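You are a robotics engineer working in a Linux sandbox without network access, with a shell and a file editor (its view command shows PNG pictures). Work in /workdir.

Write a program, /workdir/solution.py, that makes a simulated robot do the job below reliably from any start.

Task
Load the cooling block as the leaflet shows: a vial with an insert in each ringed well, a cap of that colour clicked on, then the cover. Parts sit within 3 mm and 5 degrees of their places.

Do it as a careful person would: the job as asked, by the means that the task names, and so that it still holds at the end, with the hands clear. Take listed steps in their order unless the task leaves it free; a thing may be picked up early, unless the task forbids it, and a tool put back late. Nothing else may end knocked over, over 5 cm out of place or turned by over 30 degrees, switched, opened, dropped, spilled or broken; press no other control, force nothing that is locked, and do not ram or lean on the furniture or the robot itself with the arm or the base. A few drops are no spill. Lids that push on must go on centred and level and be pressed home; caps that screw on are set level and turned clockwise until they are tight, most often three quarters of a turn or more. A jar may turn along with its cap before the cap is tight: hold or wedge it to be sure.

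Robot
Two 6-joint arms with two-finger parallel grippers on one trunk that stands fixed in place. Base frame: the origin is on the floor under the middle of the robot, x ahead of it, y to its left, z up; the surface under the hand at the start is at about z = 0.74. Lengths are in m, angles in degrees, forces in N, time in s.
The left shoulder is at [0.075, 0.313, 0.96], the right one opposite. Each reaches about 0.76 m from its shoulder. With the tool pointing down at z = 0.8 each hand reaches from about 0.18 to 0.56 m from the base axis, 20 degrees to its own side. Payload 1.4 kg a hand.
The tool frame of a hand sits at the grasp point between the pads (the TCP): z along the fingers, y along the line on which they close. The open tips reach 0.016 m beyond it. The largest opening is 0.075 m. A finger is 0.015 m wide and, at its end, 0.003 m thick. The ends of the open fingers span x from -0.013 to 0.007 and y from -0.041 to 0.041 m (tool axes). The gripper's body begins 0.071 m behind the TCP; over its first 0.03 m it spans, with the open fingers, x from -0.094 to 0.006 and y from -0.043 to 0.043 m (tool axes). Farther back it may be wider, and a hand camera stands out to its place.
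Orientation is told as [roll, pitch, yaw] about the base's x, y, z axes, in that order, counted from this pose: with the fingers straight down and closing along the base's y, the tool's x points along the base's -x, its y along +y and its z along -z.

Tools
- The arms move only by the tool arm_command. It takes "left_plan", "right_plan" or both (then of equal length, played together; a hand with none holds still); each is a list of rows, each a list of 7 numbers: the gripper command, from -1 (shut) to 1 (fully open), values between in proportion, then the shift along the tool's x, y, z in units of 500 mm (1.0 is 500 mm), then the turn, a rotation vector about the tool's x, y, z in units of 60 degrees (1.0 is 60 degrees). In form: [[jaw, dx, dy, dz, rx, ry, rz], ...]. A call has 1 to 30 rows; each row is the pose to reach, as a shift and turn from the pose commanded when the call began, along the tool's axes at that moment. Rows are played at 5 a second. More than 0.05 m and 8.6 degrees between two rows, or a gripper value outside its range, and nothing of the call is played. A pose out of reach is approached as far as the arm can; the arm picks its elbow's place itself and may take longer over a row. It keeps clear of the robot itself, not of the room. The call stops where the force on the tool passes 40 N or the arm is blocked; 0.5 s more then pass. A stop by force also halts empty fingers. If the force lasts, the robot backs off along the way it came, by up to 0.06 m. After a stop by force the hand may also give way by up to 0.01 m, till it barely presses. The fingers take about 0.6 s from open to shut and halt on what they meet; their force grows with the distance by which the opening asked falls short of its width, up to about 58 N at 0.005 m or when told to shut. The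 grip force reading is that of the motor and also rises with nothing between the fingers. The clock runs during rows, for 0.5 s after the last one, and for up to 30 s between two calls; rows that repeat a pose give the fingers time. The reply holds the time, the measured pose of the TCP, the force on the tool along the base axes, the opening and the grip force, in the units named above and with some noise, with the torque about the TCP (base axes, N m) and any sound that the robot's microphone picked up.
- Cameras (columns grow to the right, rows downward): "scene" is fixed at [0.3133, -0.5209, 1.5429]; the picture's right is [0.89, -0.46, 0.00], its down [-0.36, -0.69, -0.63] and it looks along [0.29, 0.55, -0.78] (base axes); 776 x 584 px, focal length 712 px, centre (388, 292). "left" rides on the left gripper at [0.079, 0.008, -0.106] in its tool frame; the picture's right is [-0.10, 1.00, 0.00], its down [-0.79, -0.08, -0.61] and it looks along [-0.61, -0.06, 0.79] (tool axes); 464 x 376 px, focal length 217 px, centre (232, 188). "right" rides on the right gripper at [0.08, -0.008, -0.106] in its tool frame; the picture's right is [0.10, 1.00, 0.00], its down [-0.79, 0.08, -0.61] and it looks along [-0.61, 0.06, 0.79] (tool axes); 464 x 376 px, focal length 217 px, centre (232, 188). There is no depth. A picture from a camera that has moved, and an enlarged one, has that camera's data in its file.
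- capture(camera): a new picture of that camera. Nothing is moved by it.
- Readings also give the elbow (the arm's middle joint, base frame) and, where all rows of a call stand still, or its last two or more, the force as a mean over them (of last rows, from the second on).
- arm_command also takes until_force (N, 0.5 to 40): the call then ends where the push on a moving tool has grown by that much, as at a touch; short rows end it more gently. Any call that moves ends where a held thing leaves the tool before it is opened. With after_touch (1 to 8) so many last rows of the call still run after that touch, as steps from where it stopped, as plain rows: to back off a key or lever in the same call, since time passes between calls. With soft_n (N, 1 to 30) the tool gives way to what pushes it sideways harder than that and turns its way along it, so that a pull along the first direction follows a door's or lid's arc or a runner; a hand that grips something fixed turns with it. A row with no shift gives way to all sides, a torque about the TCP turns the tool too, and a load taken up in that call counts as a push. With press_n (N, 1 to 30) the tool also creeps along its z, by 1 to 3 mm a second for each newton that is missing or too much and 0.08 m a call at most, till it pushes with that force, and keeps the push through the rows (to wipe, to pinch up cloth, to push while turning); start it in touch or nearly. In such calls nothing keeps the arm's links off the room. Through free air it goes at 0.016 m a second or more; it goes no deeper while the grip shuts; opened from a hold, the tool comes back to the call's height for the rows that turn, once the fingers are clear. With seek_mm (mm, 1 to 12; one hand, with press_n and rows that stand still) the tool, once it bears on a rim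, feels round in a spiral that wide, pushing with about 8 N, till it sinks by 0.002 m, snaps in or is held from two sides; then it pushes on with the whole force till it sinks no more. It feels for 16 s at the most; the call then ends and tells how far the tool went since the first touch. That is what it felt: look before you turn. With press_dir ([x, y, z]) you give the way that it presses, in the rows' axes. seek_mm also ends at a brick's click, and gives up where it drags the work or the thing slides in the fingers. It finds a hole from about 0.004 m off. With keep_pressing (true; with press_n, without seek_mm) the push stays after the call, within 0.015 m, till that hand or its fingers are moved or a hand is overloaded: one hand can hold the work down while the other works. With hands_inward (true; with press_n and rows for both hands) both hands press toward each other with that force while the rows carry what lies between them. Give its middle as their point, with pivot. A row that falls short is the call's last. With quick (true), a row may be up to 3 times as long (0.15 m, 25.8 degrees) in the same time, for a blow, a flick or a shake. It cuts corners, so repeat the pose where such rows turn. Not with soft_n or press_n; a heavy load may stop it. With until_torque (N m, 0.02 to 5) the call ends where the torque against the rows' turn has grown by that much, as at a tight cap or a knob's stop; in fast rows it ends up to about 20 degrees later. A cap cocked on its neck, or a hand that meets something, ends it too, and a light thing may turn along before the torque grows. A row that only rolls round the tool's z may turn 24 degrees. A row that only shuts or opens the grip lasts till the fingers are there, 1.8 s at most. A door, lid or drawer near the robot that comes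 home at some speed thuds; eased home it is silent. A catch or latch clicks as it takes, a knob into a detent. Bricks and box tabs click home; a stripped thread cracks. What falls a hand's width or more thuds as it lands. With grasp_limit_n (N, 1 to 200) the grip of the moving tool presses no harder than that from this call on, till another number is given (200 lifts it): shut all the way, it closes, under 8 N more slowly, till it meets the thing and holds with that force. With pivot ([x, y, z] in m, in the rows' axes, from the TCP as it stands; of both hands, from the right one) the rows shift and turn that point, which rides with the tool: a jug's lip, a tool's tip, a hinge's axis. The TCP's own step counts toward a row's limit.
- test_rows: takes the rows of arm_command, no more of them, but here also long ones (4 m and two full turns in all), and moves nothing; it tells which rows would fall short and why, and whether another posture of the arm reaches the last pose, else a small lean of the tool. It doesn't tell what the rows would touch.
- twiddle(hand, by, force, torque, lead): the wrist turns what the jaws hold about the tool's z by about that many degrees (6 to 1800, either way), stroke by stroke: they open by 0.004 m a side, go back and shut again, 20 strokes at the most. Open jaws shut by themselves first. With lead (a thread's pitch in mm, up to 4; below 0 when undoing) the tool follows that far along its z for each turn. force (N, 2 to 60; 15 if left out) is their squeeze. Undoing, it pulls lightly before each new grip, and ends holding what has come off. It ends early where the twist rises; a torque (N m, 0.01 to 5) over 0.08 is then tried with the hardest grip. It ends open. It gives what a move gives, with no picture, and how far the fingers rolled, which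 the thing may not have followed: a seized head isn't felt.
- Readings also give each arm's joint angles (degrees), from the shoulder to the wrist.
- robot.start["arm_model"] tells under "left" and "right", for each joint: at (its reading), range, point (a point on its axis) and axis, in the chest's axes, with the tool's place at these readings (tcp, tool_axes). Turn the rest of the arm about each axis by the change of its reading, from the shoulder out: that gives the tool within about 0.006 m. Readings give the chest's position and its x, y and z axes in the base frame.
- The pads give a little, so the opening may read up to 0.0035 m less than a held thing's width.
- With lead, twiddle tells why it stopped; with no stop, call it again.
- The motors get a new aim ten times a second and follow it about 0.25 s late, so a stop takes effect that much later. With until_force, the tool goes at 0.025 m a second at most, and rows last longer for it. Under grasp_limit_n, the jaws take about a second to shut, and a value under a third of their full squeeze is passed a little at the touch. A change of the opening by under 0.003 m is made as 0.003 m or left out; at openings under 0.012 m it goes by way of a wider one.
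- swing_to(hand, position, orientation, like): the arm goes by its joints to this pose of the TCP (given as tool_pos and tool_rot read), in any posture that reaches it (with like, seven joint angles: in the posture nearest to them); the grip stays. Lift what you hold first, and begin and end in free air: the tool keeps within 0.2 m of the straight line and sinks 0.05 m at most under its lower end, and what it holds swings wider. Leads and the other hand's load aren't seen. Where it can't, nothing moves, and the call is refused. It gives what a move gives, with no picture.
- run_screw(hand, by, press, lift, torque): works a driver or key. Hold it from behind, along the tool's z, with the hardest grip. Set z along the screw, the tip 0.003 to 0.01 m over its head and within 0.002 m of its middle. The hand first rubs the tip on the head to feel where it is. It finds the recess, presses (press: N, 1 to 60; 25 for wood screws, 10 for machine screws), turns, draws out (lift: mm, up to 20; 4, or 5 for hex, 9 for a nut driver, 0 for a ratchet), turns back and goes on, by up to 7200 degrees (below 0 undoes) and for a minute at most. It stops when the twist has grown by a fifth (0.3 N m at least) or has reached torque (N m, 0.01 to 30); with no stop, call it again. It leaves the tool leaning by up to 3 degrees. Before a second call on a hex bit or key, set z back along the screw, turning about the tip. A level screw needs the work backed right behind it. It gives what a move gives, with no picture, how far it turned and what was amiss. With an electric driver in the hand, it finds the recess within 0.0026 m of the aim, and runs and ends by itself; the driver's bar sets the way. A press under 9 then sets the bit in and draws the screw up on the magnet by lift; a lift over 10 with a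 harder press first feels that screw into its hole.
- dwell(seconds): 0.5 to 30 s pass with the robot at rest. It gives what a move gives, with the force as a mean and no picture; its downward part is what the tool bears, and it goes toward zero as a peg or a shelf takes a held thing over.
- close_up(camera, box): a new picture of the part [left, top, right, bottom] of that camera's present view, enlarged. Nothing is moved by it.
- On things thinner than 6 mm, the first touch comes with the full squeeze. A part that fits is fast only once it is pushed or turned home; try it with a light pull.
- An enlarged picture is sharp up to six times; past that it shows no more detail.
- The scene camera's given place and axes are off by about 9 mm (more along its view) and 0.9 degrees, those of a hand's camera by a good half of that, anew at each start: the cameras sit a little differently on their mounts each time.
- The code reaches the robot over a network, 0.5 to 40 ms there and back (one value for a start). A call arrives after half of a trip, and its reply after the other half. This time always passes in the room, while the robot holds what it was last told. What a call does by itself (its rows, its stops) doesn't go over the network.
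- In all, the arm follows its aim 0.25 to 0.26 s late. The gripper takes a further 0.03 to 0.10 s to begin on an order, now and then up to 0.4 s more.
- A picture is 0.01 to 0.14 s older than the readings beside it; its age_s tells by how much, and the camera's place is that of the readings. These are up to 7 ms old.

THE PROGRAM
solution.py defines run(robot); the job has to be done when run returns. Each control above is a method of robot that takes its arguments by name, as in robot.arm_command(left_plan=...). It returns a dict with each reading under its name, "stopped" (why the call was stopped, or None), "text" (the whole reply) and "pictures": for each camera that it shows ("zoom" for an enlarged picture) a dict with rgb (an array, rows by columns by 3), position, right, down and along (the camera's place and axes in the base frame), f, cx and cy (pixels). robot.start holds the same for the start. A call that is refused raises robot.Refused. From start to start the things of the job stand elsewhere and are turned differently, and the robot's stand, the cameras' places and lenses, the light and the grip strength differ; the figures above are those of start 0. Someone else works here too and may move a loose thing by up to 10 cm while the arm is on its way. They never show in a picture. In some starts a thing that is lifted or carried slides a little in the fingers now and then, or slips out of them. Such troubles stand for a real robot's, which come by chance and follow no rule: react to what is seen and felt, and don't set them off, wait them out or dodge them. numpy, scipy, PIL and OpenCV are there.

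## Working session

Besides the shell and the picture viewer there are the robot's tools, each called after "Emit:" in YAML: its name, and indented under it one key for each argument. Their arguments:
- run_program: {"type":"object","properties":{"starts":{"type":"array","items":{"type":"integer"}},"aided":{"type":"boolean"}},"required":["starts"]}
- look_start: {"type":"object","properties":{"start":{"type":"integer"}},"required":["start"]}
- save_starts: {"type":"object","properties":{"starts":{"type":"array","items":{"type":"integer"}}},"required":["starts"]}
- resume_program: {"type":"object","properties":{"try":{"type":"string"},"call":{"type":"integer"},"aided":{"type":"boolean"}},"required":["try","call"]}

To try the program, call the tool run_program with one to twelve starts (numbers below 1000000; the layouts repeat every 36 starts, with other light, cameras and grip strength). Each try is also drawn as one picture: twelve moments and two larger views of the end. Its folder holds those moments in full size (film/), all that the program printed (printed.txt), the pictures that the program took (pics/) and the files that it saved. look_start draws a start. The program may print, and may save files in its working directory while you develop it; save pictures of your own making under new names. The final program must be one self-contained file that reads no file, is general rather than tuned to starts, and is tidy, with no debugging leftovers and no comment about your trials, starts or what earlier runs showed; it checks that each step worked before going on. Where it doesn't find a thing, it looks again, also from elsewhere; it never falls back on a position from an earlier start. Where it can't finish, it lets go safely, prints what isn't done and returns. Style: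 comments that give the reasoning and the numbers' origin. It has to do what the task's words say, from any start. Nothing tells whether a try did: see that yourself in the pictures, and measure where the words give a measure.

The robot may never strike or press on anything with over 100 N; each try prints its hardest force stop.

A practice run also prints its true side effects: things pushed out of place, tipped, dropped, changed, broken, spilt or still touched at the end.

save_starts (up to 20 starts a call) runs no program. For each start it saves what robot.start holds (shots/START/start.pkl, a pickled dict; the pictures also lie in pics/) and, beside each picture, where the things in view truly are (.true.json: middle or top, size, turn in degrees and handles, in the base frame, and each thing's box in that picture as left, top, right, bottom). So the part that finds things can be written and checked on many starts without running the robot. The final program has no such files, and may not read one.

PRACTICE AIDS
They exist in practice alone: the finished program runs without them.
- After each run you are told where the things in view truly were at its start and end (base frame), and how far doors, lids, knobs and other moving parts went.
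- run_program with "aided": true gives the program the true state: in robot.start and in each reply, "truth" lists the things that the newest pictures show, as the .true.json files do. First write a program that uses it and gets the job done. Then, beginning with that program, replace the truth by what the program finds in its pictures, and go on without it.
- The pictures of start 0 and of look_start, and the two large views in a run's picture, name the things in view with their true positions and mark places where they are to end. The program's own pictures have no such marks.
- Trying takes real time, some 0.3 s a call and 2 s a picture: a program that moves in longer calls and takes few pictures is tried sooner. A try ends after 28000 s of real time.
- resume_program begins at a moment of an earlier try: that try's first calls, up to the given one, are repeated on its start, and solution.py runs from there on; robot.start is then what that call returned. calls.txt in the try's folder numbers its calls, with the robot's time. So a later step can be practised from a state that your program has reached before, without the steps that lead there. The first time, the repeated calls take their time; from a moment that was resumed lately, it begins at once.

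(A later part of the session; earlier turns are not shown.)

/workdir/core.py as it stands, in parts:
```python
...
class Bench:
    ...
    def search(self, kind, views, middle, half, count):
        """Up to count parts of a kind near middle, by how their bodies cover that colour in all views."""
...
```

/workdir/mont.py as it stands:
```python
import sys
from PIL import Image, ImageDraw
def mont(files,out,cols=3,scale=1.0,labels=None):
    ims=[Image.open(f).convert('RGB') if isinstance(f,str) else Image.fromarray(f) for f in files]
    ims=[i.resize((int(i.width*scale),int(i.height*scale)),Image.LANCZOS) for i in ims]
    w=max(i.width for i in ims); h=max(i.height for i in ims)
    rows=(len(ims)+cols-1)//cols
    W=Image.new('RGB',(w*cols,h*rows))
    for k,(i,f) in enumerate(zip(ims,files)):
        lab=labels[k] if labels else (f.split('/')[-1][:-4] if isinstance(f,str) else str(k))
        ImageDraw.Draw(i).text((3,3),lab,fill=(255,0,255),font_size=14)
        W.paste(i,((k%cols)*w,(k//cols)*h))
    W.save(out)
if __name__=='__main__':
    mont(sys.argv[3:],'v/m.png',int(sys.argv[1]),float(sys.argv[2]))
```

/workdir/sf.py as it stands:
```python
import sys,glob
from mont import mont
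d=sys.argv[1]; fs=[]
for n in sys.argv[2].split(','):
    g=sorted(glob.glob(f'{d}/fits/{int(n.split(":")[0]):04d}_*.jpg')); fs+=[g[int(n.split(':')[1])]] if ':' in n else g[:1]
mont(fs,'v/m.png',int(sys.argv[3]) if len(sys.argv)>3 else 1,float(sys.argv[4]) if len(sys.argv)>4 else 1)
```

```bash
cd /workdir && cat > lg.py <<'E'
import sys,re,glob
d=sorted(glob.glob(f'runs/*_start{sys.argv[1]}'))[-1] if sys.argv[1].isdigit() else sys.argv[1]
a,b=(int(sys.argv[2]),int(sys.argv[3])) if len(sys.argv)>3 else (0,10**9)
skip=sys.argv[4] if len(sys.argv)>4 else 'XXXX'
for l in open(d+'/log.txt'):
    m=re.match(r'\[(\d+)\]',l)
    if m and not a<=int(m.group(1))<=b: continue
    if re.search(skip,l): continue
    print(re.sub(r'\s+',' ',l).replace('[ ','[').replace(' ]',']')[:200])
E
python lg.py 44 0 330 'board|look|at grasp'
```

```text
[13] fingers left 0.908 [3.35 -7.99 -5.72 0. 0. 0.51] 
[26] block [490.37 -12.1 766.] -90.4 7 
[33] fingers right 0.991 [-7.92 -2.42 9.12 0. 0. 5.01] 
[53] cover [0.49 -0.21 0.74] (array([495.74, -172.51, 746.07]), 85.14824495064128, 5.1) 
[56] #### step 0 the vial in the yellow well 20 
[65] survey [0.49 0.19 0.74] True [('vial', 1, [0.539, 0.156, 0.77]), ('vial', 1, [0.526, 0.245, 0.77]), ('vial', 1, [0.533, 0.201, 0.77]), ('insert', 1, [0.482, 0.239, 0.769]), ('insert', 1, [0.496, 
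[65] == pick vial az -16.7 lean 28.0 0.0247 [1. 0. 13.] gap 11.9 cost -4.5 
[73] grip 13.8 
[74] way in: az -29.5 lean 28.6 
[78] held [0.95 0.95] [75 87] [-0.12 -0.32 -1.84 6.8 3. -3.72] 
[78] error [-0.6 1.65 46.2] turn [-0.01 0.7 -0.] [-2. 1.2 0.5] 
[81] held [0.95 0.91] [75 85] [0.02 0.12 0.06 -4.15 -2.58 2.27] 
[81] error [0.03 0.87 3.34] turn [-0.04 -0.31 0.] [0.2 0.2 -0.2] 
[84] held [0.87 0.93] [53 46] [0.06 -0.05 0.29 9.33 -1.42 -5.08] 
[84] error [-0.34 0.36 -5.91] turn [-0.42 0.42 -0.] [0. -0.6 0.2] 
[84] in after 2 
[85] down [-0.91 -0.67 -17.49] [-1.3 1.7 1.] 
[89] placed [0.84 0.96] [103 101] [-0.26 0.45 -0.01 1.4 -3.95 0.] 
[89] empty shows (35, 22.5) 
[89] #### step 1 the vial in the green well 42 
[89] == pick vial az -6.8 lean 28.0 0.0247 [1. 0. 13.] gap 15.3 cost -4.5 
[97] grip 13.8 
[98] way in: az -35.5 lean 28.6 
[102] held [0.62 0.96] [73 85] [-0.41 0.42 -0.68 -5.62 -19.64 2.99] 
[102] error [2.1 1.52 46.5] turn [-0.18 -1.03 0.] [-2.1 1.3 0.] 
[105] held [0.9 0.94] [72 85] [0.06 -0.44 -0.28 7.05 -0.75 -3.67] 
[105] error [-0.81 -0.07 2.04] turn [-0.21 0.26 -0.] [1.1 -0.3 -0.4] 
[108] held [0.76 0.96] [51 46] [0.19 0.02 0.32 1.22 1.08 -0.63] 
[108] error [-0.11 -0.13 -5.85] turn [-0.15 0.01 0.] [-1. 0.3 0.3] 
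[108] in after 2 
[109] down [-0.57 -0.48 -14.23] [0.5 -0.1 0.7] 
[113] placed [0.84 0.72] [108 119] [-0.29 0.34 -0.05 4.14 2.65 0.] 
[113] empty shows (35.5, 15.5) 
[113] #### step 2 the vial in the red well 60 
[113] == pick vial az -12.1 lean 28.0 0.0247 [1. 0. 13.] gap 15.1 cost -4.5 
[122] grip 13.6 
[123] way in: az -28.2 lean 28.4 
[127] held [0.9 0.86] [78 91] [0.5 -0.39 -1.42 13.36 2.72 -7.25] 
[127] error [-2.24 0.62 48.22] turn [-0.86 0.78 -0.] [-1.5 1.7 0.5] 
[130] held [0.92 0.83] [78 90] [-0.24 0.21 0. -8.01 -13.57 4.26] 
[130] error [-0.1 0.56 3.36] turn [-0.04 -0.79 -0.] [0.6 -0.5 0.4] 
[133] held [0.84 0.87] [56 54] [0.18 -0. 0.42 4.66 -1.01 -2.46] 
[133] error [-0.44 -0.38 -5.16] turn [-0.17 0.02 -0.] [0.6 0.1 0.5] 
[133] in after 2 
[134] down [-0.36 0.74 -17.7] [0. 0.2 -0.4] 
[138] placed [0.83 0.56] [112 135] [-0.23 0.4 0.07 -1.16 -1.63 0.] 
[138] empty shows (37, 25.5) 
[138] #### step 3 the insert in the yellow well 77 
[138] == pick insert az -8.3 lean 28.0 0.0179 [1. 0. 13.] gap 25.7 cost -4.5 
[145] grip 6.4 
[146] way in: az -29.5 lean 27.3 
[149] no registration left 
[150] no registration right 
[150] TROUBLE the insert in the yellow well the block isn't where it was 
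[151] way in: az -29.5 lean 27.3 
[154] no registration right 
[154] held [0.89 0.91] [90 94] [-0.61 0.07 1.85 0.17 14.85 -0.09] 
[154] vial [0.89 0.97] [95 91] [0.03 0.17 0. -1.14 -5.62 0.] 
[154] error [1.65 -0.86 18.78] turn [0.53 0.72 0.] [-3.1 1.6 -0.7] 
[157] no registration right 
[157] held [0.9 0.95] [91 93] [-0.07 0.03 0.01 -0.45 0.04 0.24] 
[157] vial [0.9 0.96] [91 91] [0.05 0.11 0. 3.2 -8.5 -0.] 
[157] error [0.63 -0.06 2.88] turn [0.15 0.15 0.] [0.4 0.8 1.2] 
[160] no registration right 
[160] held [0.74 0.79] [68 75] [-3.09 0.06 -5.49 -4.11 -9.9 2.17] 
[160] vial [0.75 0.85] [88 82] [0.35 -0.31 0.01 -18.56 -38.05 0.] 
[160] error [-0.2 0.17 -1.76] turn [0.17 -0.17 0.] [-0.3 0.2 -0.2] 
[164] no registration right 
[164] held [0.75 0.67] [57 64] [-2.24 0. -4.31 -3.08 3.38 1.64] 
[164] error [0.03 -0.13 -2.24] turn [0.35 0.09 0.] [0.2 -0.1 0.5] 
[168] no registration right 
[168] held [0.73 0.63] [49 57] [-1.53 0.01 -2.47 -4.68 -16.5 2.47] 
[168] error [-0.04 -0.31 -2.29] turn [-0.18 -1.23 -0.] [0. -0.7 0.3] 
[172] no registration right 
[172] held [0.5 0.87] [40 47] [-1.49 0. -3.42 -0.91 24.21 0.37] 
[172] vial [0.79 0.83] [90 83] [-0.25 0.06 0.01 -10.15 -36.99 0.] 
[172] error [0.37 0.06 -1.37] turn [0.94 1.12 0.] [0.3 0. 1.] 
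[176] no registration right 
[176] held [0.61 0.47] [31 40] [-1.47 -0.22 -3. 5.02 18.36 -2.81] 
[176] error [-0.19 0.04 -2.19] turn [0.43 1.04 0.] [-0.7 0.4 1.1] 
[179] no registration left 
[180] no registration right 
[180] TROUBLE the insert in the yellow well the block isn't where it was 
[182] set down [322.73 113.34 767.35] az -35.4 lean 29.3 [-0.01 -0.01 1.] 
[186] down [23.07 -16.72 16.35 -70.02 -97.89 -1.55] 
[200] survey [0.35 0.09 0.74] False [('insert', 1, [0.494, 0.147, 0.769]), ('insert', 1, [0.487, 0.191, 0.769]), ('insert', -0, [0.358, 0.089, 0.743]), ('red cap', 1, [0.456, 0.143, 0.751]), ('yellow 
[200] == pick insert az -19.4 lean 28.0 0.0179 [1. 0. 13.] gap 19.1 cost -4.5 
[209] grip 6.4 
[213] way in: az -29.5 lean 27.7 
[217] no registration right 
[217] held [0.92 0.91] [90 94] [-0.66 -0.3 2.12 8.05 6.45 -4.24] 
[217] vial [0.81 0.82] [96 89] [-0.31 0.04 0. -0.89 -4. 0.] 
[217] error [-1.53 -2.44 17.52] turn [-0.14 0.52 -0.] [-0.7 1.3 0.6] 
[220] no registration right 
[220] held [0.91 0.91] [90 94] [0.01 0.09 -0.02 -1.53 -3.1 0.8] 
[220] vial [0.83 0.87] [88 89] [-0.07 0. 0. -2.32 -4.02 0.] 
[220] error [-2.07 -1.09 3.8] turn [-0.24 -0.09 -0.] [0.2 -1. 0.3] 
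[223] no registration right 
[223] held [0.9 0.93] [90 94] [0.04 -0.01 -0.08 0.87 4.68 -0.45] 
[223] vial [0.84 0.95] [91 91] [-0.01 0.19 0. 5.04 -5.66 -0.] 
[223] error [0.23 1.9 4.49] turn [0.15 0.29 0.] [-1.9 1.4 0.7] 
[226] no registration right 
[226] held [0.82 0.75] [85 89] [-1.16 0.13 -1.52 -1.64 -13.63 0.82] 
[226] error [2.53 0.43 -2.21] turn [-0.52 -0.95 -0.] [-0.5 -0.6 0.9] 
[229] no registration right 
[229] held [0.88 0.91] [91 95] [1.15 0.05 1.68 -2.49 9.25 1.33] 
[229] vial [0.88 0.89] [98 89] [0.01 -0.12 0. 1.24 -2.68 -0.] 
[229] error [1.86 -1.06 6.21] turn [-0.09 -0.26 -0.] [-1.6 1.1 0.4] 
[232] no registration right 
[232] held [0.78 0.71] [89 92] [-0.26 0.17 -0.43 -3. 0.01 1.59] 
[232] error [-0.17 -0.21 -4.76] turn [-0.01 -0.2 0.] [0.6 -0.6 0.5] 
[232] in after 5 
[233] down [0.99 1.1 -25.43] [0.5 0.2 0.8] 
[237] insert shows (190, 24) 
[237] #### step 4 the insert in the green well 147 
[237] == pick insert az -13.9 lean 28.0 0.0179 [1. 0. 13.] gap 25.2 cost -4.5 
[244] grip 6.2 
[245] way in: az -35.5 lean 27.2 
[249] held [0.92 0.95] [88 91] [-0.14 0.2 0.88 -2.09 17.56 1.09] 
[249] vial [0.84 0.84] [96 106] [-0.24 0.15 0. -3.59 0.88 0.] 
[249] error [-1.18 1.06 16.81] turn [0.75 0.92 0.] [-2.1 2.5 -0.4] 
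[251] no registration left 
[252] held [0.9 0.92] [89 91] [-0.24 -0.01 0.42 -2.11 3.24 1.13] 
[252] vial [0.82 0.78] [88 101] [0.89 0.38 0. -9.53 -8.69 0.] 
[252] error [-0.08 0.28 2.1] turn [0.33 0.08 0.] [0.2 -1.4 -0.3] 
[255] held [0.8 0.79] [81 84] [-0.87 0.03 -2.58 -0.69 -4.97 0.37] 
[255] error [-1.02 -0.93 -2.02] turn [-0.21 -0.33 -0.] [2.6 -1.3 1.1] 
[259] held [0.77 0.81] [74 77] [-1.38 0.02 -2.62 -1.48 1.69 0.79] 
[259] vial [0.81 0.73] [90 104] [-0.67 -0.39 0. -4.26 -8.03 0.] 
[259] error [-0.35 -0.11 -1.8] turn [0.31 0.26 0.] [-0.4 0.1 -0.1] 
[263] held [0.83 0.75] [63 68] [-1.71 -0.02 -3.06 -0.91 -10.65 0.47] 
[263] vial [0.82 0.73] [90 105] [0.01 0.32 0. -14.2 -23.37 0.] 
[263] error [-0.31 0.52 -1.77] turn [-0.11 -0.34 0.] [0.8 0.2 0.1] 
[266] no registration left 
[267] held [0.8 0.75] [59 64] [-0.6 -0.02 -1.45 2.41 -0.98 -1.26] 
[267] vial [0.81 0.73] [90 101] [-0.58 -0.55 0. -6.08 8.46 -0.] 
[267] error [-0.19 0.65 -1.76] turn [-0.02 0.03 -0.] [-1. 0.1 -0.3] 
[271] held [0.77 0.67] [48 55] [-1.96 -0.07 -3.28 0.98 -2.96 -0.51] 
[271] error [0.93 1.09 -2.04] turn [-0.05 -0.11 -0.] [-0.1 0.2 0.6] 
[275] held [0.71 0.65] [41 48] [-1.13 -0.02 -2.51 1.57 17.36 -0.85] 
[275] vial [0.84 0.65] [90 103] [0.39 0.69 0. 4.86 11.69 0.] 
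[275] error [0.18 0.46 -1.75] turn [0.36 0.8 0.] [-0.4 -0.3 0.6] 
[279] held [0.52 0.69] [25 32] [-2.49 0.19 -5.31 -1.78 66.25 1.09] 
[279] vial [0.85 0.68] [95 103] [0.2 0.18 0. -8.99 17.79 -0.] 
[279] error [-0.53 0.83 -1.23] turn [2.41 3.12 0.] [-0.6 0.8 0.1] 
[283] held [0.65 0.73] [26 33] [0.09 -0.22 0.29 5.22 -7.63 -3.23] 
[283] vial [0.75 0.72] [97 98] [0.11 -1.11 0. -4.33 1.92 -0.] 
[283] error [-0.89 0.65 -1.08] turn [-0.75 0.19 -0.] [-0.1 0.6 1.4] 
[287] held [0.88 0.61] [16 23] [-1.28 -0.16 -4.02 7.41 156.28 -6.] 
[287] vial [0.74 0.8] [82 99] [0.36 -0.2 0.01 -35.52 -2.6 -0.] 
[287] error [-1.6 0.6 -0.67] turn [4.71 7.7 0.] [-0.7 0.8 1.6] 
[291] held [0.83 0.25] [12 7] [-1.97 0.24 -2.32 -1.99 -2.73 1.69] 
[291] vial [0.72 0.74] [76 94] [-0.28 0.11 0.02 -49.24 -47.99 0.] 
[291] error [-0.58 0.14 -0.88] turn [0.31 0.54 0.] [-2.2 1.5 3.1] 
[295] held [0.83 0.25] [12 7] [-0.02 -0.25 -0.03 2.78 -1.69 -2.38] 
[295] vial [0.72 0.76] [76 91] [-0.03 -0. 0.02 -49.33 -48.58 0.] 
[295] error [-0.68 -0.04 -0.86] turn [-0.17 0.28 -0.] [-1.8 1.6 3.8] 
[299] held [0.83 0.17] [12 7] [-0.11 0.14 0.24 -1.84 -4.46 1.54] 
[299] vial [0.78 0.76] [76 90] [0.08 -0.07 0.02 -47.66 -47.33 0.] 
[299] error [-0.42 -0.03 -0.98] turn [-0.14 -0.04 -0.] [-2.4 1.3 2.9] 
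[303] held [0.75 0.42] [12 9] [0.05 0.16 0.02 -0.8 -4.24 0.66] 
[303] vial [0.78 0.78] [77 91] [-0.09 0.13 0.01 -40.68 -40.38 0.] 
[303] error [-0.26 0.05 -1.07] turn [-0.11 -0.12 -0.] [-2. 0.9 2.8] 
[307] held [0.67 0.33] [12 7] [-0.03 -0.11 -0. 0.95 -4.42 -0.8] 
[307] vial [0.78 0.77] [77 91] [0.12 -0.13 0.01 -42.91 -38.1 0.] 
[307] error [-0.32 -0.04 -0.99] turn [-0.32 -0.15 -0.] [-0.9 0.2 2.4] 
[311] held [0.75 0.33] [12 9] [0.03 -0.09 -0. 1.35 -3.88 -1.12] 
[311] vial [0.78 0.78] [77 90] [-0.07 0.09 0.01 -39.08 -30.62 0.] 
[311] error [-0.36 -0.15 -1.05] turn [-0.29 -0.12 -0.] [-2.2 2.1 3.6] 
[315] held [0.83 0.42] [12 9] [-0.01 0.06 0.04 -0.49 -2.08 0.39] 
[315] vial [0.8 0.78] [76 90] [0.02 -0.07 0.01 -35.72 -26.27 0.] 
[315] error [-0.27 -0.15 -1.07] turn [-0.2 -0.14 -0.] [-0.6 1.2 2.9] 
[319] held [0.75 0.33] [12 9] [-0.06 0.07 0.15 -0.48 -7.13 0.36] 
[319] vial [0.79 0.78] [76 92] [0.04 0.09 0.01 -32.11 -22.77 0.] 
[319] error [-0.03 -0.25 -1.15] turn [-0.13 -0.22 -0.] [-1.4 1.5 3.9] 
[323] held [0.83 0.33] [11 9] [0.03 0.11 0.01 -0.62 -4.49 0.48] 
[323] vial [0.79 0.78] [76 91] [-0.07 0.12 0. -29.8 -11.78 0.] 
[323] error [-0.05 -0.12 -1.21] turn [-0.29 -0.14 -0.] [-0.7 0. 3.5] 
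[325] TROUBLE the insert in the green well it doesn't go in 
[327] TROUBLE the insert in the green well as it is held it can't be put in 
[328] set down [293.25 72.39 755.2] az -130.8 lean -41.4 [-0.64 -0.75 0.17] 
```

```bash
cd /workdir && python sf.py runs/021_start44 154,160,252,255 2 0.6; python lg.py 44 330 800 'board|at grasp|vial \[|look' | tail -125 | cut -c1-150
```

```text
[561] down [0.2 -0.86 1.18 2.41 0.87 -1.] 
[573] survey [0.33 0.11 0.74] False [('insert', -0, [0.331, 0.103, 0.744]), ('red cap', 1, [0.456, 0.144, 0.752]), ('yellow cap', 1, [0.443, 0.231, 0.
[573] == pick insert az -120.3 lean -42.0 0.0179 [-4. 0. 14.] gap 0.26 cost 8.0 
[580] TROUBLE the insert in the red well the fingers met something on the way down 
[592] no registration right 
[592] insert shows (33.5, 18.5) 
[592] #### step 6 the yellow cap 435 
[592] == pick yellow cap az -10.2 lean 20.0 0.0256 [1. 0. 13.] gap 4.7 cost -3.8 
[599] grip 14.5 
[600] way in: az -29.5 lean 20.1 
[604] no registration right 
[604] held [0.77 0.62] [62 16] [0.53 0.16 -2.2 -0.61 -2.36 0.23] 
[604] error [-3.32 3.07 42.] turn [-0.13 -0.05 -0.] [-7.4 5.6 0.3] 
[607] no registration right 
[607] held [0.89 0.44] [61 18] [0.21 -0.03 -0.38 8.32 3.64 -3.04] 
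[607] error [0.71 -0.47 2.75] turn [-0.36 0.21 -0.] [4.5 -3.1 -0.4] 
[610] held [0.93 0.9] [61 20] [-0.22 -0.12 0.3 14.83 2.26 -5.46] 
[610] error [1.1 -0.99 -6.04] turn [-0.51 0.55 -0.] [-0.6 -0.4 0.8] 
[610] in after 2 
[611] push 6 [-2.5 1.4 5.] 
[612] push 12 [-2.3 1.8 10.6] 
[613] push 16 snap [-1.2 1.1 14.] 
[614] down [0.21 -1.26 -7.56] [0. 0.8 0.5] 
[618] placed [0.9 0.97] [105 105] [0.22 -0.82 0.16 2.29 -3.22 0.] 
[618] #### step 7 the green cap 456 
[618] == pick green cap az -16.0 lean 20.0 0.0256 [1. 0. 13.] gap 4.6 cost -3.8 
[627] grip 14.7 
[628] way in: az -35.4 lean 20.1 
[632] held [0.51 0.5] [65 26] [0.68 0.2 -1.26 -13.9 8.4 5.17] 
[632] error [-0.22 4.22 37.29] turn [1.26 -0.1 0.] [-1.6 1.5 -0.6] 
[635] held [0.49 0.85] [65 20] [0.15 0.16 0. -18.03 26.56 6.89] 
[635] error [0.86 0.12 4.16] turn [1.98 0.4 0.] [-1.4 0. 0.1] 
[637] no registration left 
[638] held [0.48 0.52] [66 29] [0.05 0.13 0.37 -24.68 40.65 10.6] 
[638] TROUBLE the green cap it doesn't show in the hand as it should 
[640] way in: az -35.5 lean 22.1 
[643] held [0.52 0.55] [64 29] [-0.14 -0.03 0.1 -5.22 -2.63 2.14] 
[643] error [-0.06 -1.79 39.69] turn [0.32 -0.47 0.] [0.5 0.2 -1.1] 
[645] no registration left 
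[646] held [0.48 0.65] [64 26] [-0.06 -0.02 0.08 7.16 -5.26 -2.83] 
[646] error [1.29 -0.38 2.88] turn [-0.15 -0.02 -0.] [-0.1 0.1 -0.2] 
[649] held [0.52 0.65] [65 20] [0.17 -0.08 -0.23 -0.63 1. 0.24] 
[649] error [0.27 1.82 -6.26] turn [0.3 0.14 0.] [0.1 0.2 0.9] 
[649] in after 2 
[650] push 6 [2.1 -1. 5.9] 
[651] push 12 [0.9 -1.2 11.1] 
[652] push 16 [1.2 -2.3 15.2] 
[653] push 20 snap [1.2 -0.3 18.8] 
[654] down [-0.23 0.42 -7.79] [1.9 -2.1 1.4] 
[658] placed [0.85 0.46] [105 105] [1.27 0.03 0.02 13.72 5.04 0.] 
[658] #### step 8 the red cap 489 
[658] == pick red cap az -21.4 lean 28.0 0.0256 [3.5 0. 13.] gap 6.1 cost -3.5 
[667] grip 14.7 
[668] way in: az -28.2 lean 28.2 
[672] held [0.9 0.96] [71 28] [0.22 0.09 -2.68 4.14 7.94 -2.23] 
[672] error [2.11 2.9 41.75] turn [0.26 0.23 0.] [-1.4 1. -0.1] 
[675] held [0.9 0.97] [71 31] [0.02 0.06 0.03 -9.62 -5.17 5.22] 
[675] error [-0.12 2.72 2.52] turn [0.48 -0.68 0.] [0.4 0.4 1.4] 
[678] held [0.89 0.97] [71 31] [0.02 -0.02 -0.05 3.74 1.52 -2.02] 
[678] error [-0.92 0.43 1.8] turn [-0.14 0.3 -0.] [-1.9 0.6 0.1] 
[681] held [0.94 0.9] [71 31] [0.04 0.01 -0.05 -0.45 3.18 0.24] 
[681] error [1.35 0.1 0.12] turn [-0.25 -0.33 -0.] [-2.1 1. 3.2] 
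[685] no registration right 
[685] held [0.79 0.87] [71 31] [-0.11 -0.12 0.14 5.72 -1.54 -3.12] 
[685] error [3.51 -1.11 0.] turn [-0.78 -0.44 -0.] [0.4 -0.4 5.7] 
[688] no registration right 
[688] held [0.87 0.94] [71 31] [0.1 0.09 -0.11 -3.9 -0.51 2.12] 
[688] error [1.7 1.55 1.69] turn [0.32 0.3 0.] [-0.4 1. -0.8] 
[691] held [0.9 0.9] [71 31] [-0.04 -0.09 0.02 7.18 -1.76 -3.89] 
[691] error [0.73 -0.4 3.61] turn [-0.53 -0.03 -0.] [0.6 -1.1 1.3] 
[694] no registration right 
[694] held [0.85 0.9] [71 31] [0.01 0.04 0.01 -2.39 3.94 1.3] 
[694] error [2.73 -1.46 0.14] turn [-0.32 -0.52 -0.] [-0.2 -0.1 2.1] 
[697] no registration right 
[697] held [0.89 1.] [71 31] [0.05 0.08 -0.08 -6.38 1.59 3.48] 
[697] error [-0.37 -0.4 1.82] turn [0.53 -0.24 0.] [1. 0. -0.3] 
[700] held [0.87 0.97] [71 31] [0.04 -0.01 -0.06 -1.52 -2.26 0.83] 
[700] error [1.07 -2.39 0.16] turn [-0.21 -0.87 -0.] [-1.1 -0.5 2.3] 
[703] no registration right 
[703] held [0.83 0.9] [71 31] [-0.01 0.07 -0. -3.87 -1.12 2.11] 
[703] error [1.34 -0.75 2.8] turn [0.33 -0.29 0.] [-1.4 -0.2 0.4] 
[706] no registration right 
[706] held [0.86 0.94] [71 31] [-0.05 -0.05 0.06 -2.83 -8.14 1.55] 
[706] error [0.7 0.77 -6.05] turn [0.08 -0.61 0.] [-1.7 0.4 0.6] 
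[706] in after 11 
[707] push 6 [-1. 1. 5.2] 
[708] push 12 [-0.7 1.5 11.2] 
[709] push 16 snap [0.8 -0.8 14.] 
[710] down [-0.8 -0.09 -7.32] [-0.6 -0.4 1.1] 
[714] no registration right 
[714] placed [0.89 0.94] [105 105] [0. 0.75 0.2 -2.41 -8.69 0.] 
[714] #### step 9 the cover 523 
[714] == pick cover az 16.6 lean 28.0 0.0276 [1. 0. 13.] gap 84.3 cost -4.5 
[722] grip 17.0 
[727] way in: az 21.4 lean 33.3 
[731] no registration left 
[731] held [0.78 0.6] [554 264] [0.21 0.23 -0.1 -1.74 -4.37 1.13] 
[731] error [-1.31 -2.91 40.88] turn [-0.04 0.5 -0.02] [-1.7 -0.4 -2.1] 
[734] no registration left 
[734] held [0.75 0.52] [554 337] [0.33 -0.09 -0.19 1.12 10.25 -1.95] 
[734] error [-1.09 -3.33 3.04] turn [-0.83 0.86 -0.13] [-0.2 -1. -0.5] 
[737] no registration left 
[737] held [0.78 0.5] [555 348] [0.01 0.2 -0.21 -3.61 4.97 1.6] 
[737] error [-1.6 -2.14 0.96] turn [-0.32 0.87 0.02] [1.2 0.3 -0.9] 
[740] no registration left 
[740] held [0.69 0.58] [557 339] [-0.16 -0.12 0.21 0.86 -4.85 -3.29] 
[740] error [-0.57 -1.34 3.1] turn [-0.14 -0.33 0.15] [0.8 0.3 -2.4] 
[743] no registration left 
[743] held [0.61 0.69] [543 373] [2.48 0.55 -2.09 0.49 34.99 12.69] 
[743] error [0.64 1.41 0.15] turn [0.04 1.02 -0.6] [-0.3 -0.2 2.8] 
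[747] no registration left 
[747] held [0.67 0.6] [547 368] [0.78 -0.47 -0.21 -8.55 28.21 -17.93] 
[747] error [5.42 1.33 -0.18] turn [-0.05 0.18 0.96] [0.5 0.4 2.] 
[750] held [0.68 0.63] [555 335] [-0.13 0.05 0.03 -0.34 -3.47 -3.28] 
[750] error [-0.81 -3.08 1.98] turn [-0.34 -0.36 0.44] [1.5 -0.1 -2.3] 
[753] no registration left 
[753] held [0.68 0.75] [555 344] [-0.03 -0.06 0.01 -0.57 1.52 0.99] 
[753] error [-0.07 1.67 4.1] turn [0.3 0.03 0.02] [-0.5 -0.7 -1.1] 
[756] no registration left 
[756] held [0.67 0.7] [552 363] [-0.14 0.21 0.04 -2.01 -1.69 -2.19] 
[756] error [-0.4 -0.2 -5.24] turn [-0.04 -0.2 -0.05] [0.4 0.4 -1.3] 
[756] in after 8 
[758] down [1.44 -0.89 -17.95] [-1.1 -0.5 -0.6] 
[762] no registration left 
[762] placed [0.7 0.64] [499 437] [0.14 -0.29 -0.13 0.76 -0.2 -0.49] 
```

View /workdir/v/m.png

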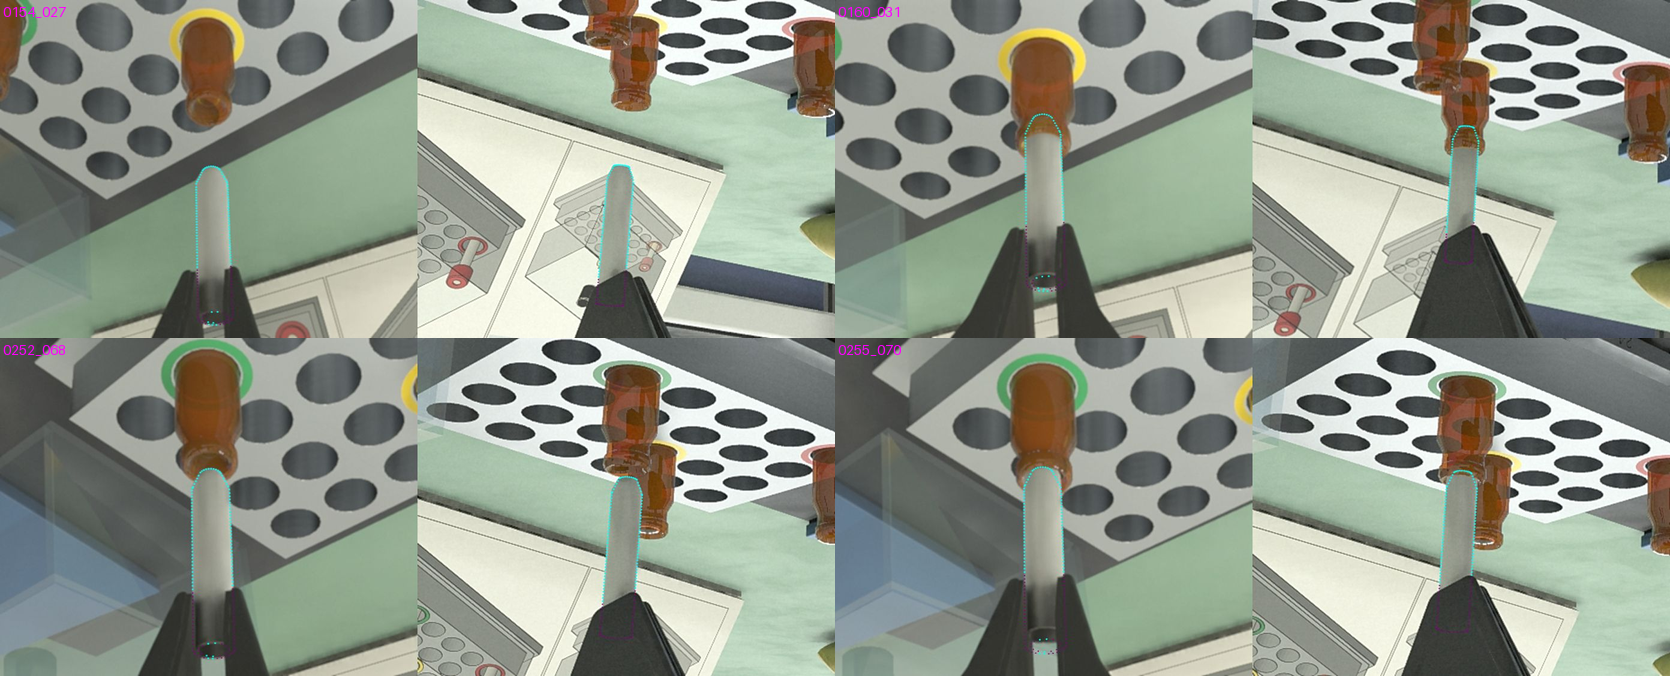

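```bash
cd /workdir && ls && wc -l src/*.py
```

```text
__pycache__
an1.py
an10.py
an2.py
an3.py
an4.py
an5.py
an6.py
an7.py
an8.py
an9.py
build.sh
core.py
dev.py
e1.py
e2.py
e3.py
e4.py
e5.py
e6.py
ed.py
exp1.py
exp2.py
exp3.py
exp4.py
exp5.py
exp6.py
fingers.pkl
harness.py
kin.py
lg.py
listing.py
load2.py
load6.py
mont.py
pics
pnp8.pkl
runs
sf.py
shots
solution.py
src
src_proto
start0
t1.py
t10.py
t11.py
t12.py
t13.py
t14.py
t15.py
t16.py
t17.py
t18.py
t2.py
t3.py
t4.py
t5.py
t6.py
t7.py
t8.py
t9.py
v
viz.py
   124 src/a_geometry.py
   123 src/b_view.py
   120 src/c_block.py
    97 src/d_outline.py
    61 src/e_hand.py
   292 src/f_arm.py
   173 src/g_parts.py
   222 src/h_bench.py
    93 src/h_cover.py
   150 src/i_grasps.py
   266 src/j_lookout.py
   341 src/k_job.py
  2062 total
```

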